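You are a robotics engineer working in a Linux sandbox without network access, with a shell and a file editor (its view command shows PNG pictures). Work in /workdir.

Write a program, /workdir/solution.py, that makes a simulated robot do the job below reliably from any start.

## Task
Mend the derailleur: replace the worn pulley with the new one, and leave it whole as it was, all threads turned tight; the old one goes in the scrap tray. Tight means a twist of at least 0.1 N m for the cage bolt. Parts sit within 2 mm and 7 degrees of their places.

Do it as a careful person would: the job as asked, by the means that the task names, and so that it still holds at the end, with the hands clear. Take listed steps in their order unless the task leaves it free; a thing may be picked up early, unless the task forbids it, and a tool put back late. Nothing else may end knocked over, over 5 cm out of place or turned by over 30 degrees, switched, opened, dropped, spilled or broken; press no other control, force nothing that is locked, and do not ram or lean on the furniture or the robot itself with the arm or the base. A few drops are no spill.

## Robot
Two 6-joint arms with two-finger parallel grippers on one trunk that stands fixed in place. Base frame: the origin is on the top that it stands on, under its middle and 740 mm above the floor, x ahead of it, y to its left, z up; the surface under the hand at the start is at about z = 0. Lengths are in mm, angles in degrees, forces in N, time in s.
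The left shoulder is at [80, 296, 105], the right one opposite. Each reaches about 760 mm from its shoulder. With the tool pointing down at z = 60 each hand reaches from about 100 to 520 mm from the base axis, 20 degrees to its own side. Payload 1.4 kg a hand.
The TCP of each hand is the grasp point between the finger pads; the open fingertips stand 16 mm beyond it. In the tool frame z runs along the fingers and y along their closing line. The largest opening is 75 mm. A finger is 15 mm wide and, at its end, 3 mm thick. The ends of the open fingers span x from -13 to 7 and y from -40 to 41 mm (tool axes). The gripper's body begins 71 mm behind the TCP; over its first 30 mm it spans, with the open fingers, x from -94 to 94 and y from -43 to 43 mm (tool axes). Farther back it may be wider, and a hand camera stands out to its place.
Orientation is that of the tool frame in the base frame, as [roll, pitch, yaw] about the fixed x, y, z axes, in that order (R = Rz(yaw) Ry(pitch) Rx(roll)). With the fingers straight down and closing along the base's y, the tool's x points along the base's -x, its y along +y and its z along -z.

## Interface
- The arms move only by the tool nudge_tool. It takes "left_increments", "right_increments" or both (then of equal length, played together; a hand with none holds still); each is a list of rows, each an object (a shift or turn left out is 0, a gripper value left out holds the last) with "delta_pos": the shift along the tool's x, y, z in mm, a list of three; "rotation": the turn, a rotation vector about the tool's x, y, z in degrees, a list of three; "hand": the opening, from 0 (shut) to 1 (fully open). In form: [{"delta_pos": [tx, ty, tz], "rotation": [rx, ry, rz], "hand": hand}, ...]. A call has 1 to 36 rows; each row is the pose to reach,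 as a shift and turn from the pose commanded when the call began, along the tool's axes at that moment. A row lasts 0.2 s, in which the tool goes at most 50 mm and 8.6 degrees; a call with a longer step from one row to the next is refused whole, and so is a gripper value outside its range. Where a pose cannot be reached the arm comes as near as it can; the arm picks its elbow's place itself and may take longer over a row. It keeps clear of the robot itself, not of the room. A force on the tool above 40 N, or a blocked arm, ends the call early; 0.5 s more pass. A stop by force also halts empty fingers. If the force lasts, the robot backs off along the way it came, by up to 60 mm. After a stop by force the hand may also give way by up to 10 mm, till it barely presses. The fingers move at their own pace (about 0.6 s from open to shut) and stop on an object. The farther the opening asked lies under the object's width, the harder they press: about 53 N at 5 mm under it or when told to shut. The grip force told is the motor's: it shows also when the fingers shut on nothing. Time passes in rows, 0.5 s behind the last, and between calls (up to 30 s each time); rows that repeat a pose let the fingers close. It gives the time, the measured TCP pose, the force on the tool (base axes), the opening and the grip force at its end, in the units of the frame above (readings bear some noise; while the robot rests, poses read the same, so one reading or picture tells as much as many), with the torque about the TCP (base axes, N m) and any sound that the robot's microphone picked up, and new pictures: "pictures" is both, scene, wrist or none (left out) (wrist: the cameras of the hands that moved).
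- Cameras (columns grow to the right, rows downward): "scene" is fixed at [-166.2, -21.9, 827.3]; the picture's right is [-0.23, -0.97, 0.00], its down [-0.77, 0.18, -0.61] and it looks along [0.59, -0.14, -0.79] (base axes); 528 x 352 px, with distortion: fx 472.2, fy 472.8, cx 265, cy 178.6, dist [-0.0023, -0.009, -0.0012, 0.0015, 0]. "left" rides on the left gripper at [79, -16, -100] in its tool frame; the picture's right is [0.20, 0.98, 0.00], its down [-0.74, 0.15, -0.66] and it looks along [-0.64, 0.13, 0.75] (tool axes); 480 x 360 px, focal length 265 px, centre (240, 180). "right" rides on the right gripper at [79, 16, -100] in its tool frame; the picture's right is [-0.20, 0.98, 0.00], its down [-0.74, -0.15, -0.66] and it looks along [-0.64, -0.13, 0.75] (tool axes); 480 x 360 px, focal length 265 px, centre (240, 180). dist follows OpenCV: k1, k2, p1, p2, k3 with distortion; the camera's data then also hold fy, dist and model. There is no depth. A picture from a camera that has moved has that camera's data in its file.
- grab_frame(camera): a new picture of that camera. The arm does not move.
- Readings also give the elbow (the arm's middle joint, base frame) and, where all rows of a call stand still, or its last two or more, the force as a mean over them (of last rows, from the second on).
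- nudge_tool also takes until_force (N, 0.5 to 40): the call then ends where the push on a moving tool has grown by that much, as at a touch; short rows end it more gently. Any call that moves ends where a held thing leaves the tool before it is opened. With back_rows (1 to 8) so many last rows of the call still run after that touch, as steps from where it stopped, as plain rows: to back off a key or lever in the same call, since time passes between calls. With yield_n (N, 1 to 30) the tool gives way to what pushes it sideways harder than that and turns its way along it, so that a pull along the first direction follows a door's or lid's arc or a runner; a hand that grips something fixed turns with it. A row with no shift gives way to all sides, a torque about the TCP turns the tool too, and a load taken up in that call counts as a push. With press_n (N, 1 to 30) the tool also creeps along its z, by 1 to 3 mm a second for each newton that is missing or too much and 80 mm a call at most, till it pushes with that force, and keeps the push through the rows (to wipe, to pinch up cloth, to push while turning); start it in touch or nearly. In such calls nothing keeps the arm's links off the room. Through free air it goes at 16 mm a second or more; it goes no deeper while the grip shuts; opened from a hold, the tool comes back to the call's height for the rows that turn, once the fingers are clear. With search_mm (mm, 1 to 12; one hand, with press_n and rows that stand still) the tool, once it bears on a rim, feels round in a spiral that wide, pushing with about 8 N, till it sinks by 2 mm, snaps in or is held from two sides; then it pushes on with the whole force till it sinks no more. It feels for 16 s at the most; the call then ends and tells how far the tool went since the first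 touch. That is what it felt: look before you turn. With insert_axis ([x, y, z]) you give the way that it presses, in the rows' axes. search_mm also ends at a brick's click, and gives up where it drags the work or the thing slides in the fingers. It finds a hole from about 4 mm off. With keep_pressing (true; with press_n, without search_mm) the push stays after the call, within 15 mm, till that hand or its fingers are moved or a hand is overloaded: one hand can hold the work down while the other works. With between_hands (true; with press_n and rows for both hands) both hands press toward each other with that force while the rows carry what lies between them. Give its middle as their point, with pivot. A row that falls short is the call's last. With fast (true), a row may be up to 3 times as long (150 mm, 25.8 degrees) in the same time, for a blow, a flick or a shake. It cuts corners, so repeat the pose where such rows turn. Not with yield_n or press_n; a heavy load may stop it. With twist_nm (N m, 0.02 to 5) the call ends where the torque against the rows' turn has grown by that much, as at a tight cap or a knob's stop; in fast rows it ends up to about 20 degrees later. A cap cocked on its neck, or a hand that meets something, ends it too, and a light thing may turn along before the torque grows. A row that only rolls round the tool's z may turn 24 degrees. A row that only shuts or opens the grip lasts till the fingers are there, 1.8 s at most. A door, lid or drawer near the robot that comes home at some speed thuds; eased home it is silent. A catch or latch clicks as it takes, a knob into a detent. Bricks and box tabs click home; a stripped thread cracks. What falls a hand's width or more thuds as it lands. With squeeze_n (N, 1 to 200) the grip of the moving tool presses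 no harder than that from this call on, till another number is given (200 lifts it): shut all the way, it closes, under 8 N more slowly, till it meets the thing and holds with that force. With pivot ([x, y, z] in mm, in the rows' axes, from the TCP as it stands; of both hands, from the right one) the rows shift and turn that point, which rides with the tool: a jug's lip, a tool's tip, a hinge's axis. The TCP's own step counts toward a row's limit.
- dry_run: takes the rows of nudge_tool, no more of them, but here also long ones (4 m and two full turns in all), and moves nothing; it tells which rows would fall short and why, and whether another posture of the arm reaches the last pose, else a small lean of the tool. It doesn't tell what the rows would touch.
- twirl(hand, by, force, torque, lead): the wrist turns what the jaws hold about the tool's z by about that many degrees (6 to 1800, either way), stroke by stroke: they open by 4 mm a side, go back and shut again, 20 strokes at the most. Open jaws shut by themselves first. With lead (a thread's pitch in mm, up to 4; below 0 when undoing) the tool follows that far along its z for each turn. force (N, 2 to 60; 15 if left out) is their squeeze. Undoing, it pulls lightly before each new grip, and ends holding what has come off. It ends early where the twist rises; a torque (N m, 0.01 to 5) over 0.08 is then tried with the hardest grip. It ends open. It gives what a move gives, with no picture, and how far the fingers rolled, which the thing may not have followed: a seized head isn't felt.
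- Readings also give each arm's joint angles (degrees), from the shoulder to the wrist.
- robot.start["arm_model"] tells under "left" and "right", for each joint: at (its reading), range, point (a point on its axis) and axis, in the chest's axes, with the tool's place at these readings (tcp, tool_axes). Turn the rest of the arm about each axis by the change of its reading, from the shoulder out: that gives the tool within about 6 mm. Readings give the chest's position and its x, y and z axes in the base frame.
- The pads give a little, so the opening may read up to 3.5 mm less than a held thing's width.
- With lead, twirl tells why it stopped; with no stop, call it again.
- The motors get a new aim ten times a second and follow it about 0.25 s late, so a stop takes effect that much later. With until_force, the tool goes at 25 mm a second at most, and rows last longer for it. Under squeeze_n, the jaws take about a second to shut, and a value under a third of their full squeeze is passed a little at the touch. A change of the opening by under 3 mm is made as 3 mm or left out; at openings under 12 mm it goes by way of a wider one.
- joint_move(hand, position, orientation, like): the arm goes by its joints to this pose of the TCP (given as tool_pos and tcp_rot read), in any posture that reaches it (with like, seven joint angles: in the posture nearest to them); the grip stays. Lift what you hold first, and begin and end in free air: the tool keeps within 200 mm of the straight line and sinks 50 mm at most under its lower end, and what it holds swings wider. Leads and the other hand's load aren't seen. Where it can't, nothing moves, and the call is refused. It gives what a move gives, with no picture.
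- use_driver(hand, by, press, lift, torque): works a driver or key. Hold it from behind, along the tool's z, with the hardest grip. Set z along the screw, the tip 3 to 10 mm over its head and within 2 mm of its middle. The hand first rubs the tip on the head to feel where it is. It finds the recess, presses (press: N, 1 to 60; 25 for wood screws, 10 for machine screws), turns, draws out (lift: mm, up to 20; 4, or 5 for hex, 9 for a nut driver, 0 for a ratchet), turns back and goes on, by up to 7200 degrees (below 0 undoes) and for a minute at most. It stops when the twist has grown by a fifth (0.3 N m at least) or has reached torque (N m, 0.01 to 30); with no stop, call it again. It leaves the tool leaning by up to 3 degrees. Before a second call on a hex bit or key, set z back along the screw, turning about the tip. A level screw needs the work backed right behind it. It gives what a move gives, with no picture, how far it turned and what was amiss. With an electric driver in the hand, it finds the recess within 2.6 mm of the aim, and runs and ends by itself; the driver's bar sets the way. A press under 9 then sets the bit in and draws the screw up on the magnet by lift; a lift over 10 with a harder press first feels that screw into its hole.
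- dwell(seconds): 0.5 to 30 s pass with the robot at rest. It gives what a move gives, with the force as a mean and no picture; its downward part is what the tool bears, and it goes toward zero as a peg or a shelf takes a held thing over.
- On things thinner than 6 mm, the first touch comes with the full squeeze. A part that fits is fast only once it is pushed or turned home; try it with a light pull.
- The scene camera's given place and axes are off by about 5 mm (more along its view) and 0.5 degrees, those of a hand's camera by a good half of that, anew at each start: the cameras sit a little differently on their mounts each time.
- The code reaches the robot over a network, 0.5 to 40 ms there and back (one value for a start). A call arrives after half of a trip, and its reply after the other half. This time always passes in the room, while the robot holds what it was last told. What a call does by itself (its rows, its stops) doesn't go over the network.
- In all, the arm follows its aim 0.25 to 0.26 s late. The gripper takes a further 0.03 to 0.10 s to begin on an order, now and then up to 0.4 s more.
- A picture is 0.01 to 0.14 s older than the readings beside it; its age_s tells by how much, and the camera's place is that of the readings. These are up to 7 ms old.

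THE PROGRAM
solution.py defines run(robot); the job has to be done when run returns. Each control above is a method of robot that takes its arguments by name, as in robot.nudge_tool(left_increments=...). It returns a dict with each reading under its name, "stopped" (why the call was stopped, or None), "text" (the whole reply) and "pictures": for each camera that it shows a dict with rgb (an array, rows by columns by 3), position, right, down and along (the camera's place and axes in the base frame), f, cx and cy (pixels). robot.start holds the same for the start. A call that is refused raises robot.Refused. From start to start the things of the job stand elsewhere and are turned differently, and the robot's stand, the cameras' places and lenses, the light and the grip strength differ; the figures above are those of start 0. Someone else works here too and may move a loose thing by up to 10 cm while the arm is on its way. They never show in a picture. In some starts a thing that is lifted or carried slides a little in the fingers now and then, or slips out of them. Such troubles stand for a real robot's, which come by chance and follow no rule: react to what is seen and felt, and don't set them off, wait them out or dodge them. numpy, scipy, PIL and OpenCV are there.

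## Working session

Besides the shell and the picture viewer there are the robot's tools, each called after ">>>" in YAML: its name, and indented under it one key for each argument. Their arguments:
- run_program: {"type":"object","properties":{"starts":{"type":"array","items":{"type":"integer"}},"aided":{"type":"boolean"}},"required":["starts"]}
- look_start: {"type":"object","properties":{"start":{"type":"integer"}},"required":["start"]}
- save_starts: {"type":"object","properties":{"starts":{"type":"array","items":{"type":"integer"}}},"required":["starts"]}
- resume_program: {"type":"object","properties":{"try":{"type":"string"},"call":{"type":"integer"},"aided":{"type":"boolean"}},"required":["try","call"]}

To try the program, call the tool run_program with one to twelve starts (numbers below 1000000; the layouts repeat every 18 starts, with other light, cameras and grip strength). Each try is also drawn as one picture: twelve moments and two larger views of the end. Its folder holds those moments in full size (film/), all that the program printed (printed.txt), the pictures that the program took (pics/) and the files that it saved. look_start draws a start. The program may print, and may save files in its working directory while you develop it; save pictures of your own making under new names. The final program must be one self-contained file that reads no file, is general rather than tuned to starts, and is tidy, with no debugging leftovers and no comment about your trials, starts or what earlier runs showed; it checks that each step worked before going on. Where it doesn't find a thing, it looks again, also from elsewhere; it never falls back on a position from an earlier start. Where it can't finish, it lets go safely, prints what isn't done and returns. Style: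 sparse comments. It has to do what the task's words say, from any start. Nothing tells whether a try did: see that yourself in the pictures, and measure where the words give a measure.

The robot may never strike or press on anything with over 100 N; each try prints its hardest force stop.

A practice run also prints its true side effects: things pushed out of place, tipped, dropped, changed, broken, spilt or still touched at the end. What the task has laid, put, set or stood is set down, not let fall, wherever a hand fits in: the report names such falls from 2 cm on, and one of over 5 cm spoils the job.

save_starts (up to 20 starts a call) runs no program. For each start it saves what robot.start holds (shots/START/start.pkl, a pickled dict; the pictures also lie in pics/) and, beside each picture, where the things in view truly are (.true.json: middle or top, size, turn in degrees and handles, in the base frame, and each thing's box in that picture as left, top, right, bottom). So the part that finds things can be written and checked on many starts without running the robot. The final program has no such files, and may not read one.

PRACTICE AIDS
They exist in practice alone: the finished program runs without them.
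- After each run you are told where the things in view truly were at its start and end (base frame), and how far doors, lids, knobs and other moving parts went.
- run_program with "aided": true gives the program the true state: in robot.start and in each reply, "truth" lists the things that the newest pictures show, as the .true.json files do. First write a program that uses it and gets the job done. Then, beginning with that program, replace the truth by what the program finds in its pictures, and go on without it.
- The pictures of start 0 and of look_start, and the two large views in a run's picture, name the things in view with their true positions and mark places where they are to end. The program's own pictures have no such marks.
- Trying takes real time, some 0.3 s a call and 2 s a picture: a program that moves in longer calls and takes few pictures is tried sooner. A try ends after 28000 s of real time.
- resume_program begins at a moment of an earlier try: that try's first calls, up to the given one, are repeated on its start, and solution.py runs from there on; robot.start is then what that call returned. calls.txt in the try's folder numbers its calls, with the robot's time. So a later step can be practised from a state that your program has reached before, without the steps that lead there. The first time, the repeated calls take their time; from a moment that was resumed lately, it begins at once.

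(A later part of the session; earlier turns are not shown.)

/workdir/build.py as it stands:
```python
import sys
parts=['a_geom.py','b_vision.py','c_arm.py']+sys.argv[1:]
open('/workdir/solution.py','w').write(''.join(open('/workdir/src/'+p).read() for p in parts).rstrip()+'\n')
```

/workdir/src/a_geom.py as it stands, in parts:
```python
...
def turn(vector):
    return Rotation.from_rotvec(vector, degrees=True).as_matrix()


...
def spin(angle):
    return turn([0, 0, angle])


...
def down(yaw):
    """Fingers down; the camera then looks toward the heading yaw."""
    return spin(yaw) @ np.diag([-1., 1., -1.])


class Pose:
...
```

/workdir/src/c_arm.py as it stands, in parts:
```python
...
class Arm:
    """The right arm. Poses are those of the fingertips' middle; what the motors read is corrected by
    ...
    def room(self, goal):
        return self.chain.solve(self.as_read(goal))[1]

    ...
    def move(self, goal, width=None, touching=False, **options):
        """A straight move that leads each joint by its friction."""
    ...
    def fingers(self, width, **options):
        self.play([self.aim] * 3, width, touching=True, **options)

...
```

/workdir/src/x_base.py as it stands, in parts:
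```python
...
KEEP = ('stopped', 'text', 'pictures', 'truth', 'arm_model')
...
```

```bash
cd /workdir; cat > src/x18.py <<'EOF'

def run(robot):
    a = Arm(robot); log = []
    def snap(r=None):
        r = r or robot.grab_frame(camera='right'); p = r['pictures']['right']
        log.append(dict(pic={k: p[k] for k in ('rgb', 'f', 'cx', 'cy')}, reply={k: v for k, v in a.reply.items() if k not in KEEP}, truth=r.get('truth')))
    def at(h, r, z, lean=0):
        return Pose(a.chain.foot + spin(h) @ [r, 0, z], spin(h) @ turn([0, -lean, 0]) @ down(0))
    snap(robot.start)
    a.move(at(0, 300, 140), 20); a.fingers(0); print('grip', a.reply['right_finger_force']); a.fingers(20); snap()
    for h in (0, 25, 55): a.move(at(h, 225, 155), 75); snap(); print(a.reply['stopped'], a.room(at(h, 225, 155)))
    for h in (25, 8, -9, -26): a.move(at(h, 330, 210, 20)); snap(); print(a.reply['stopped'], a.room(at(h, 330, 210, 20)))
    pickle.dump(dict(log=log, model=robot.start['arm_model'], chest=robot.start['chest position']), open('survey.pkl', 'wb'))
EOF
python3 build.py x_base.py x18.py
```

```text
(no output)
```

>>> run_program:
  starts: [0,1,2,3,4,5,6,7,8]
  aided: true

```text
start 0: the program ran to its end; ended at 14 s after 18 calls; force stops 0; side effects: none; picture: runs/025_start0/film.png
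truly, at the start (base frame, mm): guide pulley middle [341.0, -203.0, 67.0], turned -45.0 degrees; new pulley middle [472.0, -211.0, 5.0], turned -21.0 degrees; cage plate middle [366.0, -228.0, 80.0], turned -45.0 degrees; cage bolt middle [341.0, -202.0, 75.0], turned -45.0 degrees; cage bolt middle [392.0, -253.0, 75.0], turned -45.0 degrees; worn pulley middle [392.0, -254.0, 67.0], turned -45.0 degrees; scrap tray top [225.0, -30.0, 4.0], turned -45.0 degrees; derailleur parts board middle [539.0, -408.0, 26.0], turned -22.0 degrees; hex driver middle [619.0, -397.0, 84.0], turned -22.0 degrees; derailleur leaflet middle [624.0, -85.0, 133.0], turned -55.0 degrees; scrap tray middle [225.0, -30.0, 13.0], turned -45.0 degrees
truly, at the end (base frame, mm): guide pulley middle [341.0, -203.0, 67.0], turned -45.0 degrees; new pulley middle [472.0, -211.0, 5.0], turned -21.0 degrees; cage plate middle [366.0, -228.0, 80.0], turned -45.0 degrees; cage bolt middle [341.0, -202.0, 75.0], turned -45.0 degrees; cage bolt middle [392.0, -253.0, 75.0], turned -45.0 degrees; worn pulley middle [392.0, -254.0, 67.0], turned -45.0 degrees; scrap tray top [225.0, -30.0, 4.0], turned -45.0 degrees; derailleur parts board middle [539.0, -408.0, 26.0], turned -22.0 degrees; hex driver middle [619.0, -397.0, 84.0], turned -22.0 degrees; scrap tray middle [225.0, -30.0, 13.0], turned -45.0 degrees; derailleur leaflet middle [624.0, -85.0, 133.0], turned -55.0 degrees
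grip 38.0
None 2.121033705498988
None 2.121033705498988
None 2.121033705498988
None 8.711986422893858
None 8.711986422893858
None 8.71198642289383
None 8.71198642289383

start 1: the program ran to its end; ended at 14 s after 18 calls; force stops 0; side effects: none; picture: runs/025_start1/film.png
truly, at the start (base frame, mm): guide pulley middle [341.0, -203.0, 67.0], turned -45.0 degrees; new pulley middle [360.0, -281.0, 5.0], turned -11.0 degrees; cage plate middle [366.0, -228.0, 80.0], turned -45.0 degrees; cage bolt middle [341.0, -202.0, 75.0], turned -45.0 degrees; cage bolt middle [392.0, -253.0, 75.0], turned -45.0 degrees; worn pulley middle [392.0, -254.0, 67.0], turned -45.0 degrees; scrap tray top [225.0, -30.0, 4.0], turned -45.0 degrees; derailleur parts board middle [564.0, -419.0, 26.0], turned -66.0 degrees; hex driver middle [629.0, -467.0, 84.0], turned -66.0 degrees; scrap tray middle [225.0, -30.0, 13.0], turned -45.0 degrees; derailleur leaflet middle [567.0, 33.0, 133.0], turned -36.0 degrees
truly, at the end (base frame, mm): guide pulley middle [341.0, -203.0, 67.0], turned -45.0 degrees; new pulley middle [360.0, -281.0, 5.0], turned -11.0 degrees; cage plate middle [366.0, -228.0, 80.0], turned -45.0 degrees; cage bolt middle [341.0, -202.0, 75.0], turned -45.0 degrees; cage bolt middle [392.0, -253.0, 75.0], turned -45.0 degrees; worn pulley middle [392.0, -254.0, 67.0], turned -45.0 degrees; scrap tray top [225.0, -30.0, 4.0], turned -45.0 degrees; hex driver middle [629.0, -467.0, 84.0], turned -66.0 degrees; derailleur parts board middle [564.0, -419.0, 26.0], turned -66.0 degrees; scrap tray middle [225.0, -30.0, 13.0], turned -45.0 degrees; derailleur leaflet middle [567.0, 33.0, 133.0], turned -36.0 degrees
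grip 36.3
None 2.1405840513689185
None 2.1405840513689327
None 2.1405840513689185
None 8.731851090814118
None 8.731851090814118
None 8.731851090814118
None 8.731851090814118

start 2: the program ran to its end; ended at 14 s after 18 calls; force stops 0; side effects: none; picture: runs/025_start2/film.png
truly, at the start (base frame, mm): guide pulley middle [270.0, -273.0, 67.0], turned -45.0 degrees; new pulley middle [421.0, -321.0, 13.0], turned 100.0 degrees; cage plate middle [296.0, -298.0, 80.0], turned -45.0 degrees; cage bolt middle [270.0, -273.0, 75.0], turned -45.0 degrees; cage bolt middle [321.0, -324.0, 75.0], turned -45.0 degrees; worn pulley middle [321.0, -324.0, 67.0], turned -45.0 degrees; scrap tray top [154.0, -100.0, 4.0], turned -45.0 degrees; derailleur parts board middle [523.0, -426.0, 26.0], turned -15.0 degrees; hex driver middle [601.0, -406.0, 84.0], turned -15.0 degrees; derailleur leaflet middle [568.0, -86.0, 133.0], turned -48.0 degrees; scrap tray middle [154.0, -100.0, 13.0], turned -45.0 degrees
truly, at the end (base frame, mm): guide pulley middle [270.0, -273.0, 67.0], turned -45.0 degrees; new pulley middle [421.0, -321.0, 13.0], turned 100.0 degrees; cage plate middle [296.0, -298.0, 80.0], turned -45.0 degrees; cage bolt middle [270.0, -273.0, 75.0], turned -45.0 degrees; cage bolt middle [321.0, -324.0, 75.0], turned -45.0 degrees; worn pulley middle [321.0, -324.0, 67.0], turned -45.0 degrees; scrap tray top [154.0, -100.0, 4.0], turned -45.0 degrees; hex driver middle [601.0, -406.0, 84.0], turned -15.0 degrees; derailleur parts board middle [523.0, -426.0, 26.0], turned -15.0 degrees; scrap tray middle [154.0, -100.0, 13.0], turned -45.0 degrees; derailleur leaflet middle [568.0, -86.0, 133.0], turned -48.0 degrees
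grip 38.2
None 2.0963969930445927
None 2.0963969930445785
None 2.0963969930445785
None 8.682330340256527
None 8.682330340256541
None 8.682330340256527
None 8.682330340256513

start 3: the program ran to its end; ended at 15 s after 18 calls; force stops 0; side effects: none; picture: runs/025_start3/film.png
truly, at the start (base frame, mm): guide pulley middle [341.0, -273.0, 67.0], turned -45.0 degrees; new pulley middle [492.0, -462.0, 16.0], turned -62.0 degrees; cage plate middle [366.0, -298.0, 80.0], turned -45.0 degrees; cage bolt middle [341.0, -273.0, 75.0], turned -45.0 degrees; cage bolt middle [392.0, -324.0, 75.0], turned -45.0 degrees; worn pulley middle [392.0, -324.0, 67.0], turned -45.0 degrees; derailleur parts board middle [618.0, -437.0, 26.0], turned -30.0 degrees; scrap tray middle [225.0, -100.0, 13.0], turned -45.0 degrees; hex driver middle [698.0, -438.0, 84.0], turned -30.0 degrees; derailleur leaflet middle [566.0, -1.0, 133.0], turned -52.0 degrees
truly, at the end (base frame, mm): new pulley middle [492.0, -462.0, 16.0], turned -62.0 degrees; scrap tray top [225.0, -100.0, 4.0], turned -45.0 degrees; derailleur parts board middle [618.0, -437.0, 26.0], turned -30.0 degrees; derailleur leaflet middle [566.0, -1.0, 133.0], turned -52.0 degrees; hex driver middle [698.0, -438.0, 84.0], turned -30.0 degrees; scrap tray middle [225.0, -100.0, 13.0], turned -45.0 degrees
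grip 39.7
None 2.0966214968590435
None 2.0966214968590577
None 2.0966214968590435
None 8.676377848177324
None 8.67637784817731
None 8.676377848177296
None 8.67637784817731

start 4: the program ran to its end; ended at 15 s after 18 calls; force stops 0; side effects: none; picture: runs/025_start4/film.png
truly, at the start (base frame, mm): guide pulley middle [341.0, -203.0, 67.0], turned -45.0 degrees; new pulley middle [604.0, -416.0, 17.0], turned -34.0 degrees; cage plate middle [366.0, -228.0, 80.0], turned -45.0 degrees; cage bolt middle [392.0, -253.0, 75.0], turned -45.0 degrees; worn pulley middle [392.0, -254.0, 67.0], turned -45.0 degrees; scrap tray top [225.0, -30.0, 4.0], turned -45.0 degrees; derailleur parts board middle [550.0, -446.0, 26.0], turned -81.0 degrees; hex driver middle [600.0, -509.0, 84.0], turned -81.0 degrees; scrap tray middle [225.0, -30.0, 13.0], turned -45.0 degrees; derailleur leaflet middle [602.0, 13.0, 133.0], turned -39.0 degrees
truly, at the end (base frame, mm): guide pulley middle [341.0, -203.0, 67.0], turned -45.0 degrees; new pulley middle [604.0, -416.0, 17.0], turned -34.0 degrees; cage plate middle [366.0, -228.0, 80.0], turned -45.0 degrees; worn pulley middle [392.0, -254.0, 67.0], turned -45.0 degrees; scrap tray top [225.0, -30.0, 4.0], turned -45.0 degrees; hex driver middle [600.0, -509.0, 84.0], turned -81.0 degrees; derailleur parts board middle [550.0, -446.0, 26.0], turned -81.0 degrees; scrap tray middle [225.0, -30.0, 13.0], turned -45.0 degrees; derailleur leaflet middle [602.0, 13.0, 133.0], turned -39.0 degrees
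grip 40.8
None 2.0878928599197053
None 2.0878928599197195
None 2.0878928599197195
None 8.668704367436789
None 8.668704367436789
None 8.668704367436789
None 8.668704367436774

start 5: the program ran to its end; ended at 14 s after 18 calls; force stops 0; side effects: none; picture: runs/025_start5/film.png
truly, at the start (base frame, mm): guide pulley middle [341.0, -203.0, 67.0], turned -45.0 degrees; new pulley middle [493.0, -222.0, 5.0], turned 134.0 degrees; cage plate middle [366.0, -228.0, 80.0], turned -45.0 degrees; cage bolt middle [341.0, -202.0, 75.0], turned -45.0 degrees; cage bolt middle [392.0, -253.0, 75.0], turned -45.0 degrees; worn pulley middle [392.0, -254.0, 67.0], turned -45.0 degrees; scrap tray top [225.0, -30.0, 4.0], turned -45.0 degrees; derailleur parts board middle [604.0, -381.0, 26.0], turned -29.0 degrees; derailleur leaflet middle [512.0, 65.0, 133.0], turned -30.0 degrees; scrap tray middle [225.0, -30.0, 13.0], turned -45.0 degrees
truly, at the end (base frame, mm): guide pulley middle [341.0, -203.0, 67.0], turned -45.0 degrees; new pulley middle [493.0, -222.0, 5.0], turned 134.0 degrees; cage plate middle [366.0, -228.0, 80.0], turned -45.0 degrees; cage bolt middle [341.0, -202.0, 75.0], turned -45.0 degrees; cage bolt middle [392.0, -253.0, 75.0], turned -45.0 degrees; worn pulley middle [392.0, -254.0, 67.0], turned -45.0 degrees; scrap tray top [225.0, -30.0, 4.0], turned -45.0 degrees; derailleur leaflet middle [512.0, 65.0, 133.0], turned -30.0 degrees; derailleur parts board middle [604.0, -381.0, 26.0], turned -29.0 degrees; scrap tray middle [225.0, -30.0, 13.0], turned -45.0 degrees; hex driver middle [685.0, -380.0, 84.0], turned -29.0 degrees
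grip 40.6
None 2.1544369581395557
None 2.1544369581395415
None 2.1544369581395273
None 8.749864479199232
None 8.749864479199232
None 8.749864479199232
None 8.749864479199218

start 6: the program ran to its end; ended at 15 s after 18 calls; force stops 0; side effects: none; picture: runs/025_start6/film.png
truly, at the start (base frame, mm): guide pulley middle [306.0, -238.0, 67.0], turned -45.0 degrees; new pulley middle [274.0, -368.0, 5.0], turned -166.0 degrees; cage plate middle [331.0, -263.0, 80.0], turned -45.0 degrees; cage bolt middle [305.0, -238.0, 75.0], turned -45.0 degrees; cage bolt middle [356.0, -288.0, 75.0], turned -45.0 degrees; worn pulley middle [357.0, -289.0, 67.0], turned -45.0 degrees; scrap tray top [190.0, -65.0, 4.0], turned -45.0 degrees; derailleur parts board middle [596.0, -371.0, 26.0], turned -41.0 degrees; hex driver middle [675.0, -387.0, 84.0], turned -41.0 degrees; derailleur leaflet middle [585.0, -59.0, 133.0], turned -44.0 degrees; scrap tray middle [190.0, -65.0, 13.0], turned -45.0 degrees
truly, at the end (base frame, mm): guide pulley middle [306.0, -238.0, 67.0], turned -45.0 degrees; new pulley middle [274.0, -368.0, 5.0], turned -166.0 degrees; scrap tray top [190.0, -65.0, 4.0], turned -45.0 degrees; derailleur parts board middle [596.0, -371.0, 26.0], turned -41.0 degrees; derailleur leaflet middle [585.0, -59.0, 133.0], turned -44.0 degrees; hex driver middle [675.0, -387.0, 84.0], turned -41.0 degrees; scrap tray middle [190.0, -65.0, 13.0], turned -45.0 degrees
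grip 45.6
None 2.1077018869938655
None 2.1077018869938797
None 2.1077018869938797
None 8.706352446385239
None 8.706352446385239
None 8.706352446385239
None 8.706352446385239

start 7: the program ran to its end; ended at 15 s after 18 calls; force stops 0; side effects: none; picture: runs/025_start7/film.png
truly, at the start (base frame, mm): guide pulley middle [341.0, -203.0, 67.0], turned -45.0 degrees; new pulley middle [395.0, -304.0, 5.0], turned -155.0 degrees; cage plate middle [366.0, -228.0, 80.0], turned -45.0 degrees; cage bolt middle [341.0, -202.0, 75.0], turned -45.0 degrees; cage bolt middle [392.0, -253.0, 75.0], turned -45.0 degrees; worn pulley middle [392.0, -254.0, 67.0], turned -45.0 degrees; scrap tray top [225.0, -30.0, 4.0], turned -45.0 degrees; derailleur parts board middle [637.0, -373.0, 26.0], turned -58.0 degrees; hex driver middle [708.0, -412.0, 84.0], turned -58.0 degrees; scrap tray middle [225.0, -30.0, 13.0], turned -45.0 degrees; derailleur leaflet middle [580.0, 29.0, 133.0], turned -39.0 degrees
truly, at the end (base frame, mm): guide pulley middle [341.0, -203.0, 67.0], turned -45.0 degrees; new pulley middle [395.0, -304.0, 5.0], turned -155.0 degrees; cage plate middle [366.0, -228.0, 80.0], turned -45.0 degrees; cage bolt middle [341.0, -202.0, 75.0], turned -45.0 degrees; cage bolt middle [392.0, -253.0, 75.0], turned -45.0 degrees; worn pulley middle [392.0, -254.0, 67.0], turned -45.0 degrees; scrap tray top [225.0, -30.0, 4.0], turned -45.0 degrees; scrap tray middle [225.0, -30.0, 13.0], turned -45.0 degrees; derailleur parts board middle [637.0, -373.0, 26.0], turned -58.0 degrees; hex driver middle [708.0, -412.0, 84.0], turned -58.0 degrees; derailleur leaflet middle [580.0, 29.0, 133.0], turned -39.0 degrees
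grip 44.5
None 2.1437922970869607
None 2.1437922970869465
None 2.1437922970869465
None 8.7389488421761
None 8.738948842176114
None 8.738948842176114
None 8.7389488421761

start 8: the program ran to its end; ended at 14 s after 18 calls; force stops 0; side effects: none; picture: runs/025_start8/film.png
truly, at the start (base frame, mm): guide pulley middle [341.0, -203.0, 67.0], turned -45.0 degrees; new pulley middle [291.0, -319.0, 5.0], turned -126.0 degrees; cage plate middle [366.0, -228.0, 80.0], turned -45.0 degrees; cage bolt middle [341.0, -202.0, 75.0], turned -45.0 degrees; cage bolt middle [392.0, -253.0, 75.0], turned -45.0 degrees; worn pulley middle [392.0, -254.0, 67.0], turned -45.0 degrees; scrap tray top [225.0, -30.0, 4.0], turned -45.0 degrees; derailleur parts board middle [585.0, -416.0, 26.0], turned -12.0 degrees; hex driver middle [662.0, -392.0, 84.0], turned -12.0 degrees; scrap tray middle [225.0, -30.0, 13.0], turned -45.0 degrees; derailleur leaflet middle [528.0, 23.0, 133.0], turned -50.0 degrees
truly, at the end (base frame, mm): guide pulley middle [341.0, -203.0, 67.0], turned -45.0 degrees; new pulley middle [291.0, -319.0, 5.0], turned -126.0 degrees; cage plate middle [366.0, -228.0, 80.0], turned -45.0 degrees; cage bolt middle [341.0, -202.0, 75.0], turned -45.0 degrees; cage bolt middle [392.0, -253.0, 75.0], turned -45.0 degrees; worn pulley middle [392.0, -254.0, 67.0], turned -45.0 degrees; scrap tray top [225.0, -30.0, 4.0], turned -45.0 degrees; derailleur parts board middle [585.0, -416.0, 26.0], turned -12.0 degrees; hex driver middle [662.0, -392.0, 84.0], turned -12.0 degrees; derailleur leaflet middle [528.0, 23.0, 133.0], turned -50.0 degrees; scrap tray middle [225.0, -30.0, 13.0], turned -45.0 degrees
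grip 37.7
None 2.1505505551442496
None 2.1505505551442354
None 2.1505505551442354
None 8.747247508832828
None 8.747247508832828
None 8.747247508832828
None 8.747247508832814
```

```bash
cd /workdir; ls; ls runs | tail -20; wc -l src/*.py; cat src/a_geom.py
```

```text
build.py
dev.py
edges.py
mont.py
pics
runs
shots
solution.py
src
start0
tmp
014_start1
015_start1
016_start1
017_start1
018_start1
019_start1
020_start1
021_start1
022_start1
023_start1
024_start1
025_start0
025_start1
025_start2
025_start3
025_start4
025_start5
025_start6
025_start7
025_start8
  206 src/a_geom.py
  161 src/b_vision.py
  191 src/c_arm.py
   13 src/x1.py
   32 src/x10.py
   34 src/x11.py
   29 src/x12.py
   24 src/x13.py
   30 src/x14.py
   21 src/x15.py
   30 src/x16.py
   32 src/x17.py
   13 src/x18.py
   17 src/x2.py
   24 src/x3.py
   29 src/x4.py
   19 src/x5.py
   23 src/x6.py
   20 src/x7.py
   27 src/x8.py
   28 src/x9.py
   88 src/x_base.py
 1091 total
"""Replaces a derailleur's worn pulley with the right hand, guided by its hand camera."""
import cv2
import numpy as np
from scipy.spatial.transform import Rotation

UP = np.array([0., 0., 1.])
TIP = 16.0
OPEN = 75.0
CAMERA_POS = np.array([79., 16., -100.])
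CAMERA_ROT = Rotation.from_matrix(np.array(
    [[-0.2021, 0.9794, 0.0], [-0.7383, -0.1524, -0.657], [-0.6434, -0.1328, 0.7539]]).T).as_matrix()


class Trouble(Exception):
    pass


def turn(vector):
    return Rotation.from_rotvec(vector, degrees=True).as_matrix()


def turn_vector(matrix):
    return Rotation.from_matrix(matrix).as_rotvec(degrees=True)


def spin(angle):
    return turn([0, 0, angle])


def unit(v):
    return np.asarray(v, float) / (np.linalg.norm(v) + 1e-12)


def heading(v):
    return float(np.degrees(np.arctan2(v[1], v[0])))


def wrap(angle, period=360.0):
    return (angle + period / 2) % period - period / 2


def down(yaw):
    """Fingers down; the camera then looks toward the heading yaw."""
    return spin(yaw) @ np.diag([-1., 1., -1.])


class Pose:
    def __init__(self, p=(0, 0, 0), R=np.eye(3)):
        self.p, self.R = np.array(p, float), np.array(R, float)

    def __matmul__(self, other):
        return Pose(self.p + self.R @ other.p, self.R @ other.R)

    def __call__(self, points):
        return np.asarray(points, float) @ self.R.T + self.p

    def inverse(self):
        return Pose(-self.R.T @ self.p, self.R.T)

    def plus(self, step):
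        """Shifted by step[:3] and turned on the spot by step[3:6], both in the outer axes."""
        return Pose(self.p + step[:3], turn(step[3:6]) @ self.R)

    def minus(self, other):
        return np.r_[self.p - other.p, turn_vector(self.R @ other.R.T)]

    def shifted(self, by):
        return Pose(self.p + by, self.R)

    def raised(self, by):
        return Pose(self.p + UP * by, self.R)

    def at_height(self, z):
        return Pose([self.p[0], self.p[1], z], self.R)

    @property
    def tilt(self):
        return float(np.degrees(np.arccos(min(1.0, abs(self.R[2, 2])))))


def line(a, b, n):
    return [a.plus(b.minus(a) * k / n) for k in range(1, n + 1)]


# ---------------------------------------------------------------- outlines

BRIGHT, DARK = np.full(3, 1 / 3), np.full(3, -1 / 3)
STEEL_ON_BLUE = np.array([0.6, 0.3, 0.0])
BLUE_ON_TABLE = np.array([-0.8, 0.0, 0.4])
RED = np.array([0.6, -0.3, -0.3])


class Edges:
    """Points on outlines that run anticlockwise, with tangents and the colour step from outside to inside.
    A walled point is the top of a side wall, and only counts where that wall is turned away."""

    def __init__(self, points, tangents, step, name, walled=True):
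        n = len(points)
        self.points, self.tangents = np.asarray(points, float), np.asarray(tangents, float)
        self.step = np.broadcast_to(step, (n, 3))
        self.name = np.broadcast_to(np.asarray(name, object), n)
        self.walled = np.broadcast_to(walled, n)

    def fields(self):
        return self.points, self.tangents, self.step, self.name, self.walled

    def __add__(self, other):
        return Edges(*(np.concatenate(pair) for pair in zip(self.fields(), other.fields())))

    def __getitem__(self, which):
        return Edges(*(field[which] for field in self.fields()))

    def placed(self, pose):
        return Edges(pose(self.points), self.tangents @ pose.R.T, self.step, self.name, self.walled)


def join(parts):
    parts = list(parts)
    return sum(parts[1:], parts[0])


def path(corners, counts, step, name, walled=True, trim=0.1):
    corners = np.asarray(corners, float)
    points, tangents = [], []
    for a, b, n in zip(corners[:-1], corners[1:], np.broadcast_to(counts, len(corners) - 1)):
        for k in range(n):
            points.append(a + (b - a) * (trim + (1 - 2 * trim) * (k + 0.5) / n))
            tangents.append(unit(b - a))
    return Edges(points, tangents, step, name, walled)


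def arc(centre, radius, n, step, name, walled=True, span=(0, 360)):
    a = np.radians(span[0] + (span[1] - span[0]) * (np.arange(n) + 0.5) / n)
    return Edges(np.c_[np.cos(a), np.sin(a), 0 * a] * radius + centre,
                 np.c_[-np.sin(a), np.cos(a), 0 * a], step, name, walled)


def hexagon(centre, flat, n, step, name):
    a = np.radians(30 + 60 * np.arange(7))
    return path(np.c_[np.cos(a), np.sin(a), 0 * a] * flat / 0.866 + centre, n, step, name, trim=0.15)


def teeth(z, tip, tip_half, root_half, step, name):
    tooth = path([[20, -root_half, z], [tip, -tip_half, z], [tip, tip_half, z], [20, root_half, z]],
                 [2, 1, 2], step, name, trim=0.15)
    return join(tooth.placed(Pose(R=spin(k * TOOTH))) for k in range(11))


# The derailleur's frame: origin on the table under the guide pulley, x toward the other pulley.
TOOTH = 360 / 11
SPAN = 72.0
PULLEY_Z, PLATE_Z, HEAD_Z, RIB_Z = 62.0, 76.0, 81.0, 87.0
STAND = join([hexagon([x, y, 10.2], 4.4, 2, STEEL_ON_BLUE, 'screw') for x in (-38, 59.7) for y in (28.3, 91.2)]
             + [hexagon([18, 78, 47.35], 6.4, 3, BRIGHT, 'knuckle'),
                path([[-49, 16.9, 6.6], [71.2, 16.9, 6.6], [71.2, 102.2, 6.6], [-49, 102.2, 6.6], [-49, 16.9, 6.6]],
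                     14, BLUE_ON_TABLE, 'base', trim=0.03)])
STAND_COVER = [(64, (0, 0), (0, 0), 26), (60, (0, 0), (SPAN, 0), 11), (58, (-17, 14), (-17, 14), 16),
               (45, (-17, 14), (18, 78), 15), (32, (-17, 14), (18, 78), 16), (20, (18, 78), (18, 78), 13),
               (38, (18, 78), (46, 88), 5)]
# Pulleys have their origin at the foot of the bore, the plate at the middle of its top face.
GUIDE = teeth(6.68, 26.05, 1.78, 2.7, BRIGHT, 'guide')
WORN = teeth(6.5, 24.78, 0.78, 1.54, DARK, 'worn')
NEW = teeth(6.65, 26.0, 1.66, 2.6, RED, 'new') + arc([0, 0, 10.65], 9.04, 20, -RED, 'ring', walled=False)
PLATE = join([arc([-SPAN / 2, 0, 0], 14.7, 30, BRIGHT, 'plate', span=(37, 323)),
              arc([SPAN / 2, 0, 0], 14.7, 30, BRIGHT, 'plate', span=(-143, 143)),
              path([[-20, -7.8, 0], [20, -7.8, 0]], 12, BRIGHT, 'plate', trim=0),
              path([[20, 7.8, 0], [-20, 7.8, 0]], 12, BRIGHT, 'plate', trim=0)])
INNER = join([arc([SPAN, 0, 62], 12.7, 24, DARK, 'inner', span=(-135, 135)),
              path([[29, -7.8, 62], [60, -7.8, 62]], 8, DARK, 'inner', trim=0),
              path([[60, 7.8, 62], [29, 7.8, 62]], 8, DARK, 'inner', trim=0)])
PLATE_COVER = [(-1, (-36, 0), (-36, 0), 16), (-1, (36, 0), (36, 0), 16), (-1, (-36, 0), (36, 0), 9)] + [
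    (z, (-11, 0), (11, 0), 3.5) for z in (4, 8, 11)]
PLATE_SEAT = Pose([SPAN / 2, 0, PLATE_Z])
FLANGE = arc([0, 0, 0.6], 6.67, 24, DARK, 'flange', walled=False)
# The finger on the tool's +y side, shut: far root, far tip, near tip, outer tip, knee, shoulder.
FINGER = np.array([[-51.1, 1.87, -37.4], [-6.6, 0, 15.2], [5.45, 0.2, 15.95], [6.14, 2.64, 16.1],
                   [6.2, 7.45, -11.3], [6.4, 23.6, -50.3]])


def covered(points, eye, cover):
    """Which points lie behind level capsules, each given as height, two ends and radius."""
    hidden = np.zeros(len(points), bool)
    for z, a, b, radius in cover:
        t = (z - points[:, 2]) / (eye[2] - points[:, 2])
        crossing = points[:, :2] + t[:, None] * (eye[:2] - points[:, :2]) - a
        d = np.subtract(b, a)
        along = np.clip(crossing @ d / (d @ d + 1e-9), 0, 1)
        hidden |= (t > 1e-3) & (np.linalg.norm(crossing - along[:, None] * d, axis=1) < radius)
    return hidden


def moved_cover(cover, pose):
    return [(pose([*a, z])[2], pose([*a, z])[:2], pose([*b, z])[:2], r) for z, a, b, r in cover]


def finger_edges(width):
    parts = []
    for side in (-1, 1):
        corners = (FINGER + [0, width / 2, 0]) * [1, side, 1]
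        corners[0] = corners[1] + 0.7 * (corners[0] - corners[1])
        far = int(width > (15 if side < 0 else 50))
        part = path(corners, [40 * far, 6 * far, 2 * (width > 8), 14, 24], DARK, 'finger', False, 0.08)
        part.tangents = part.tangents * -side
        parts.append(part)
    return join(parts)
```

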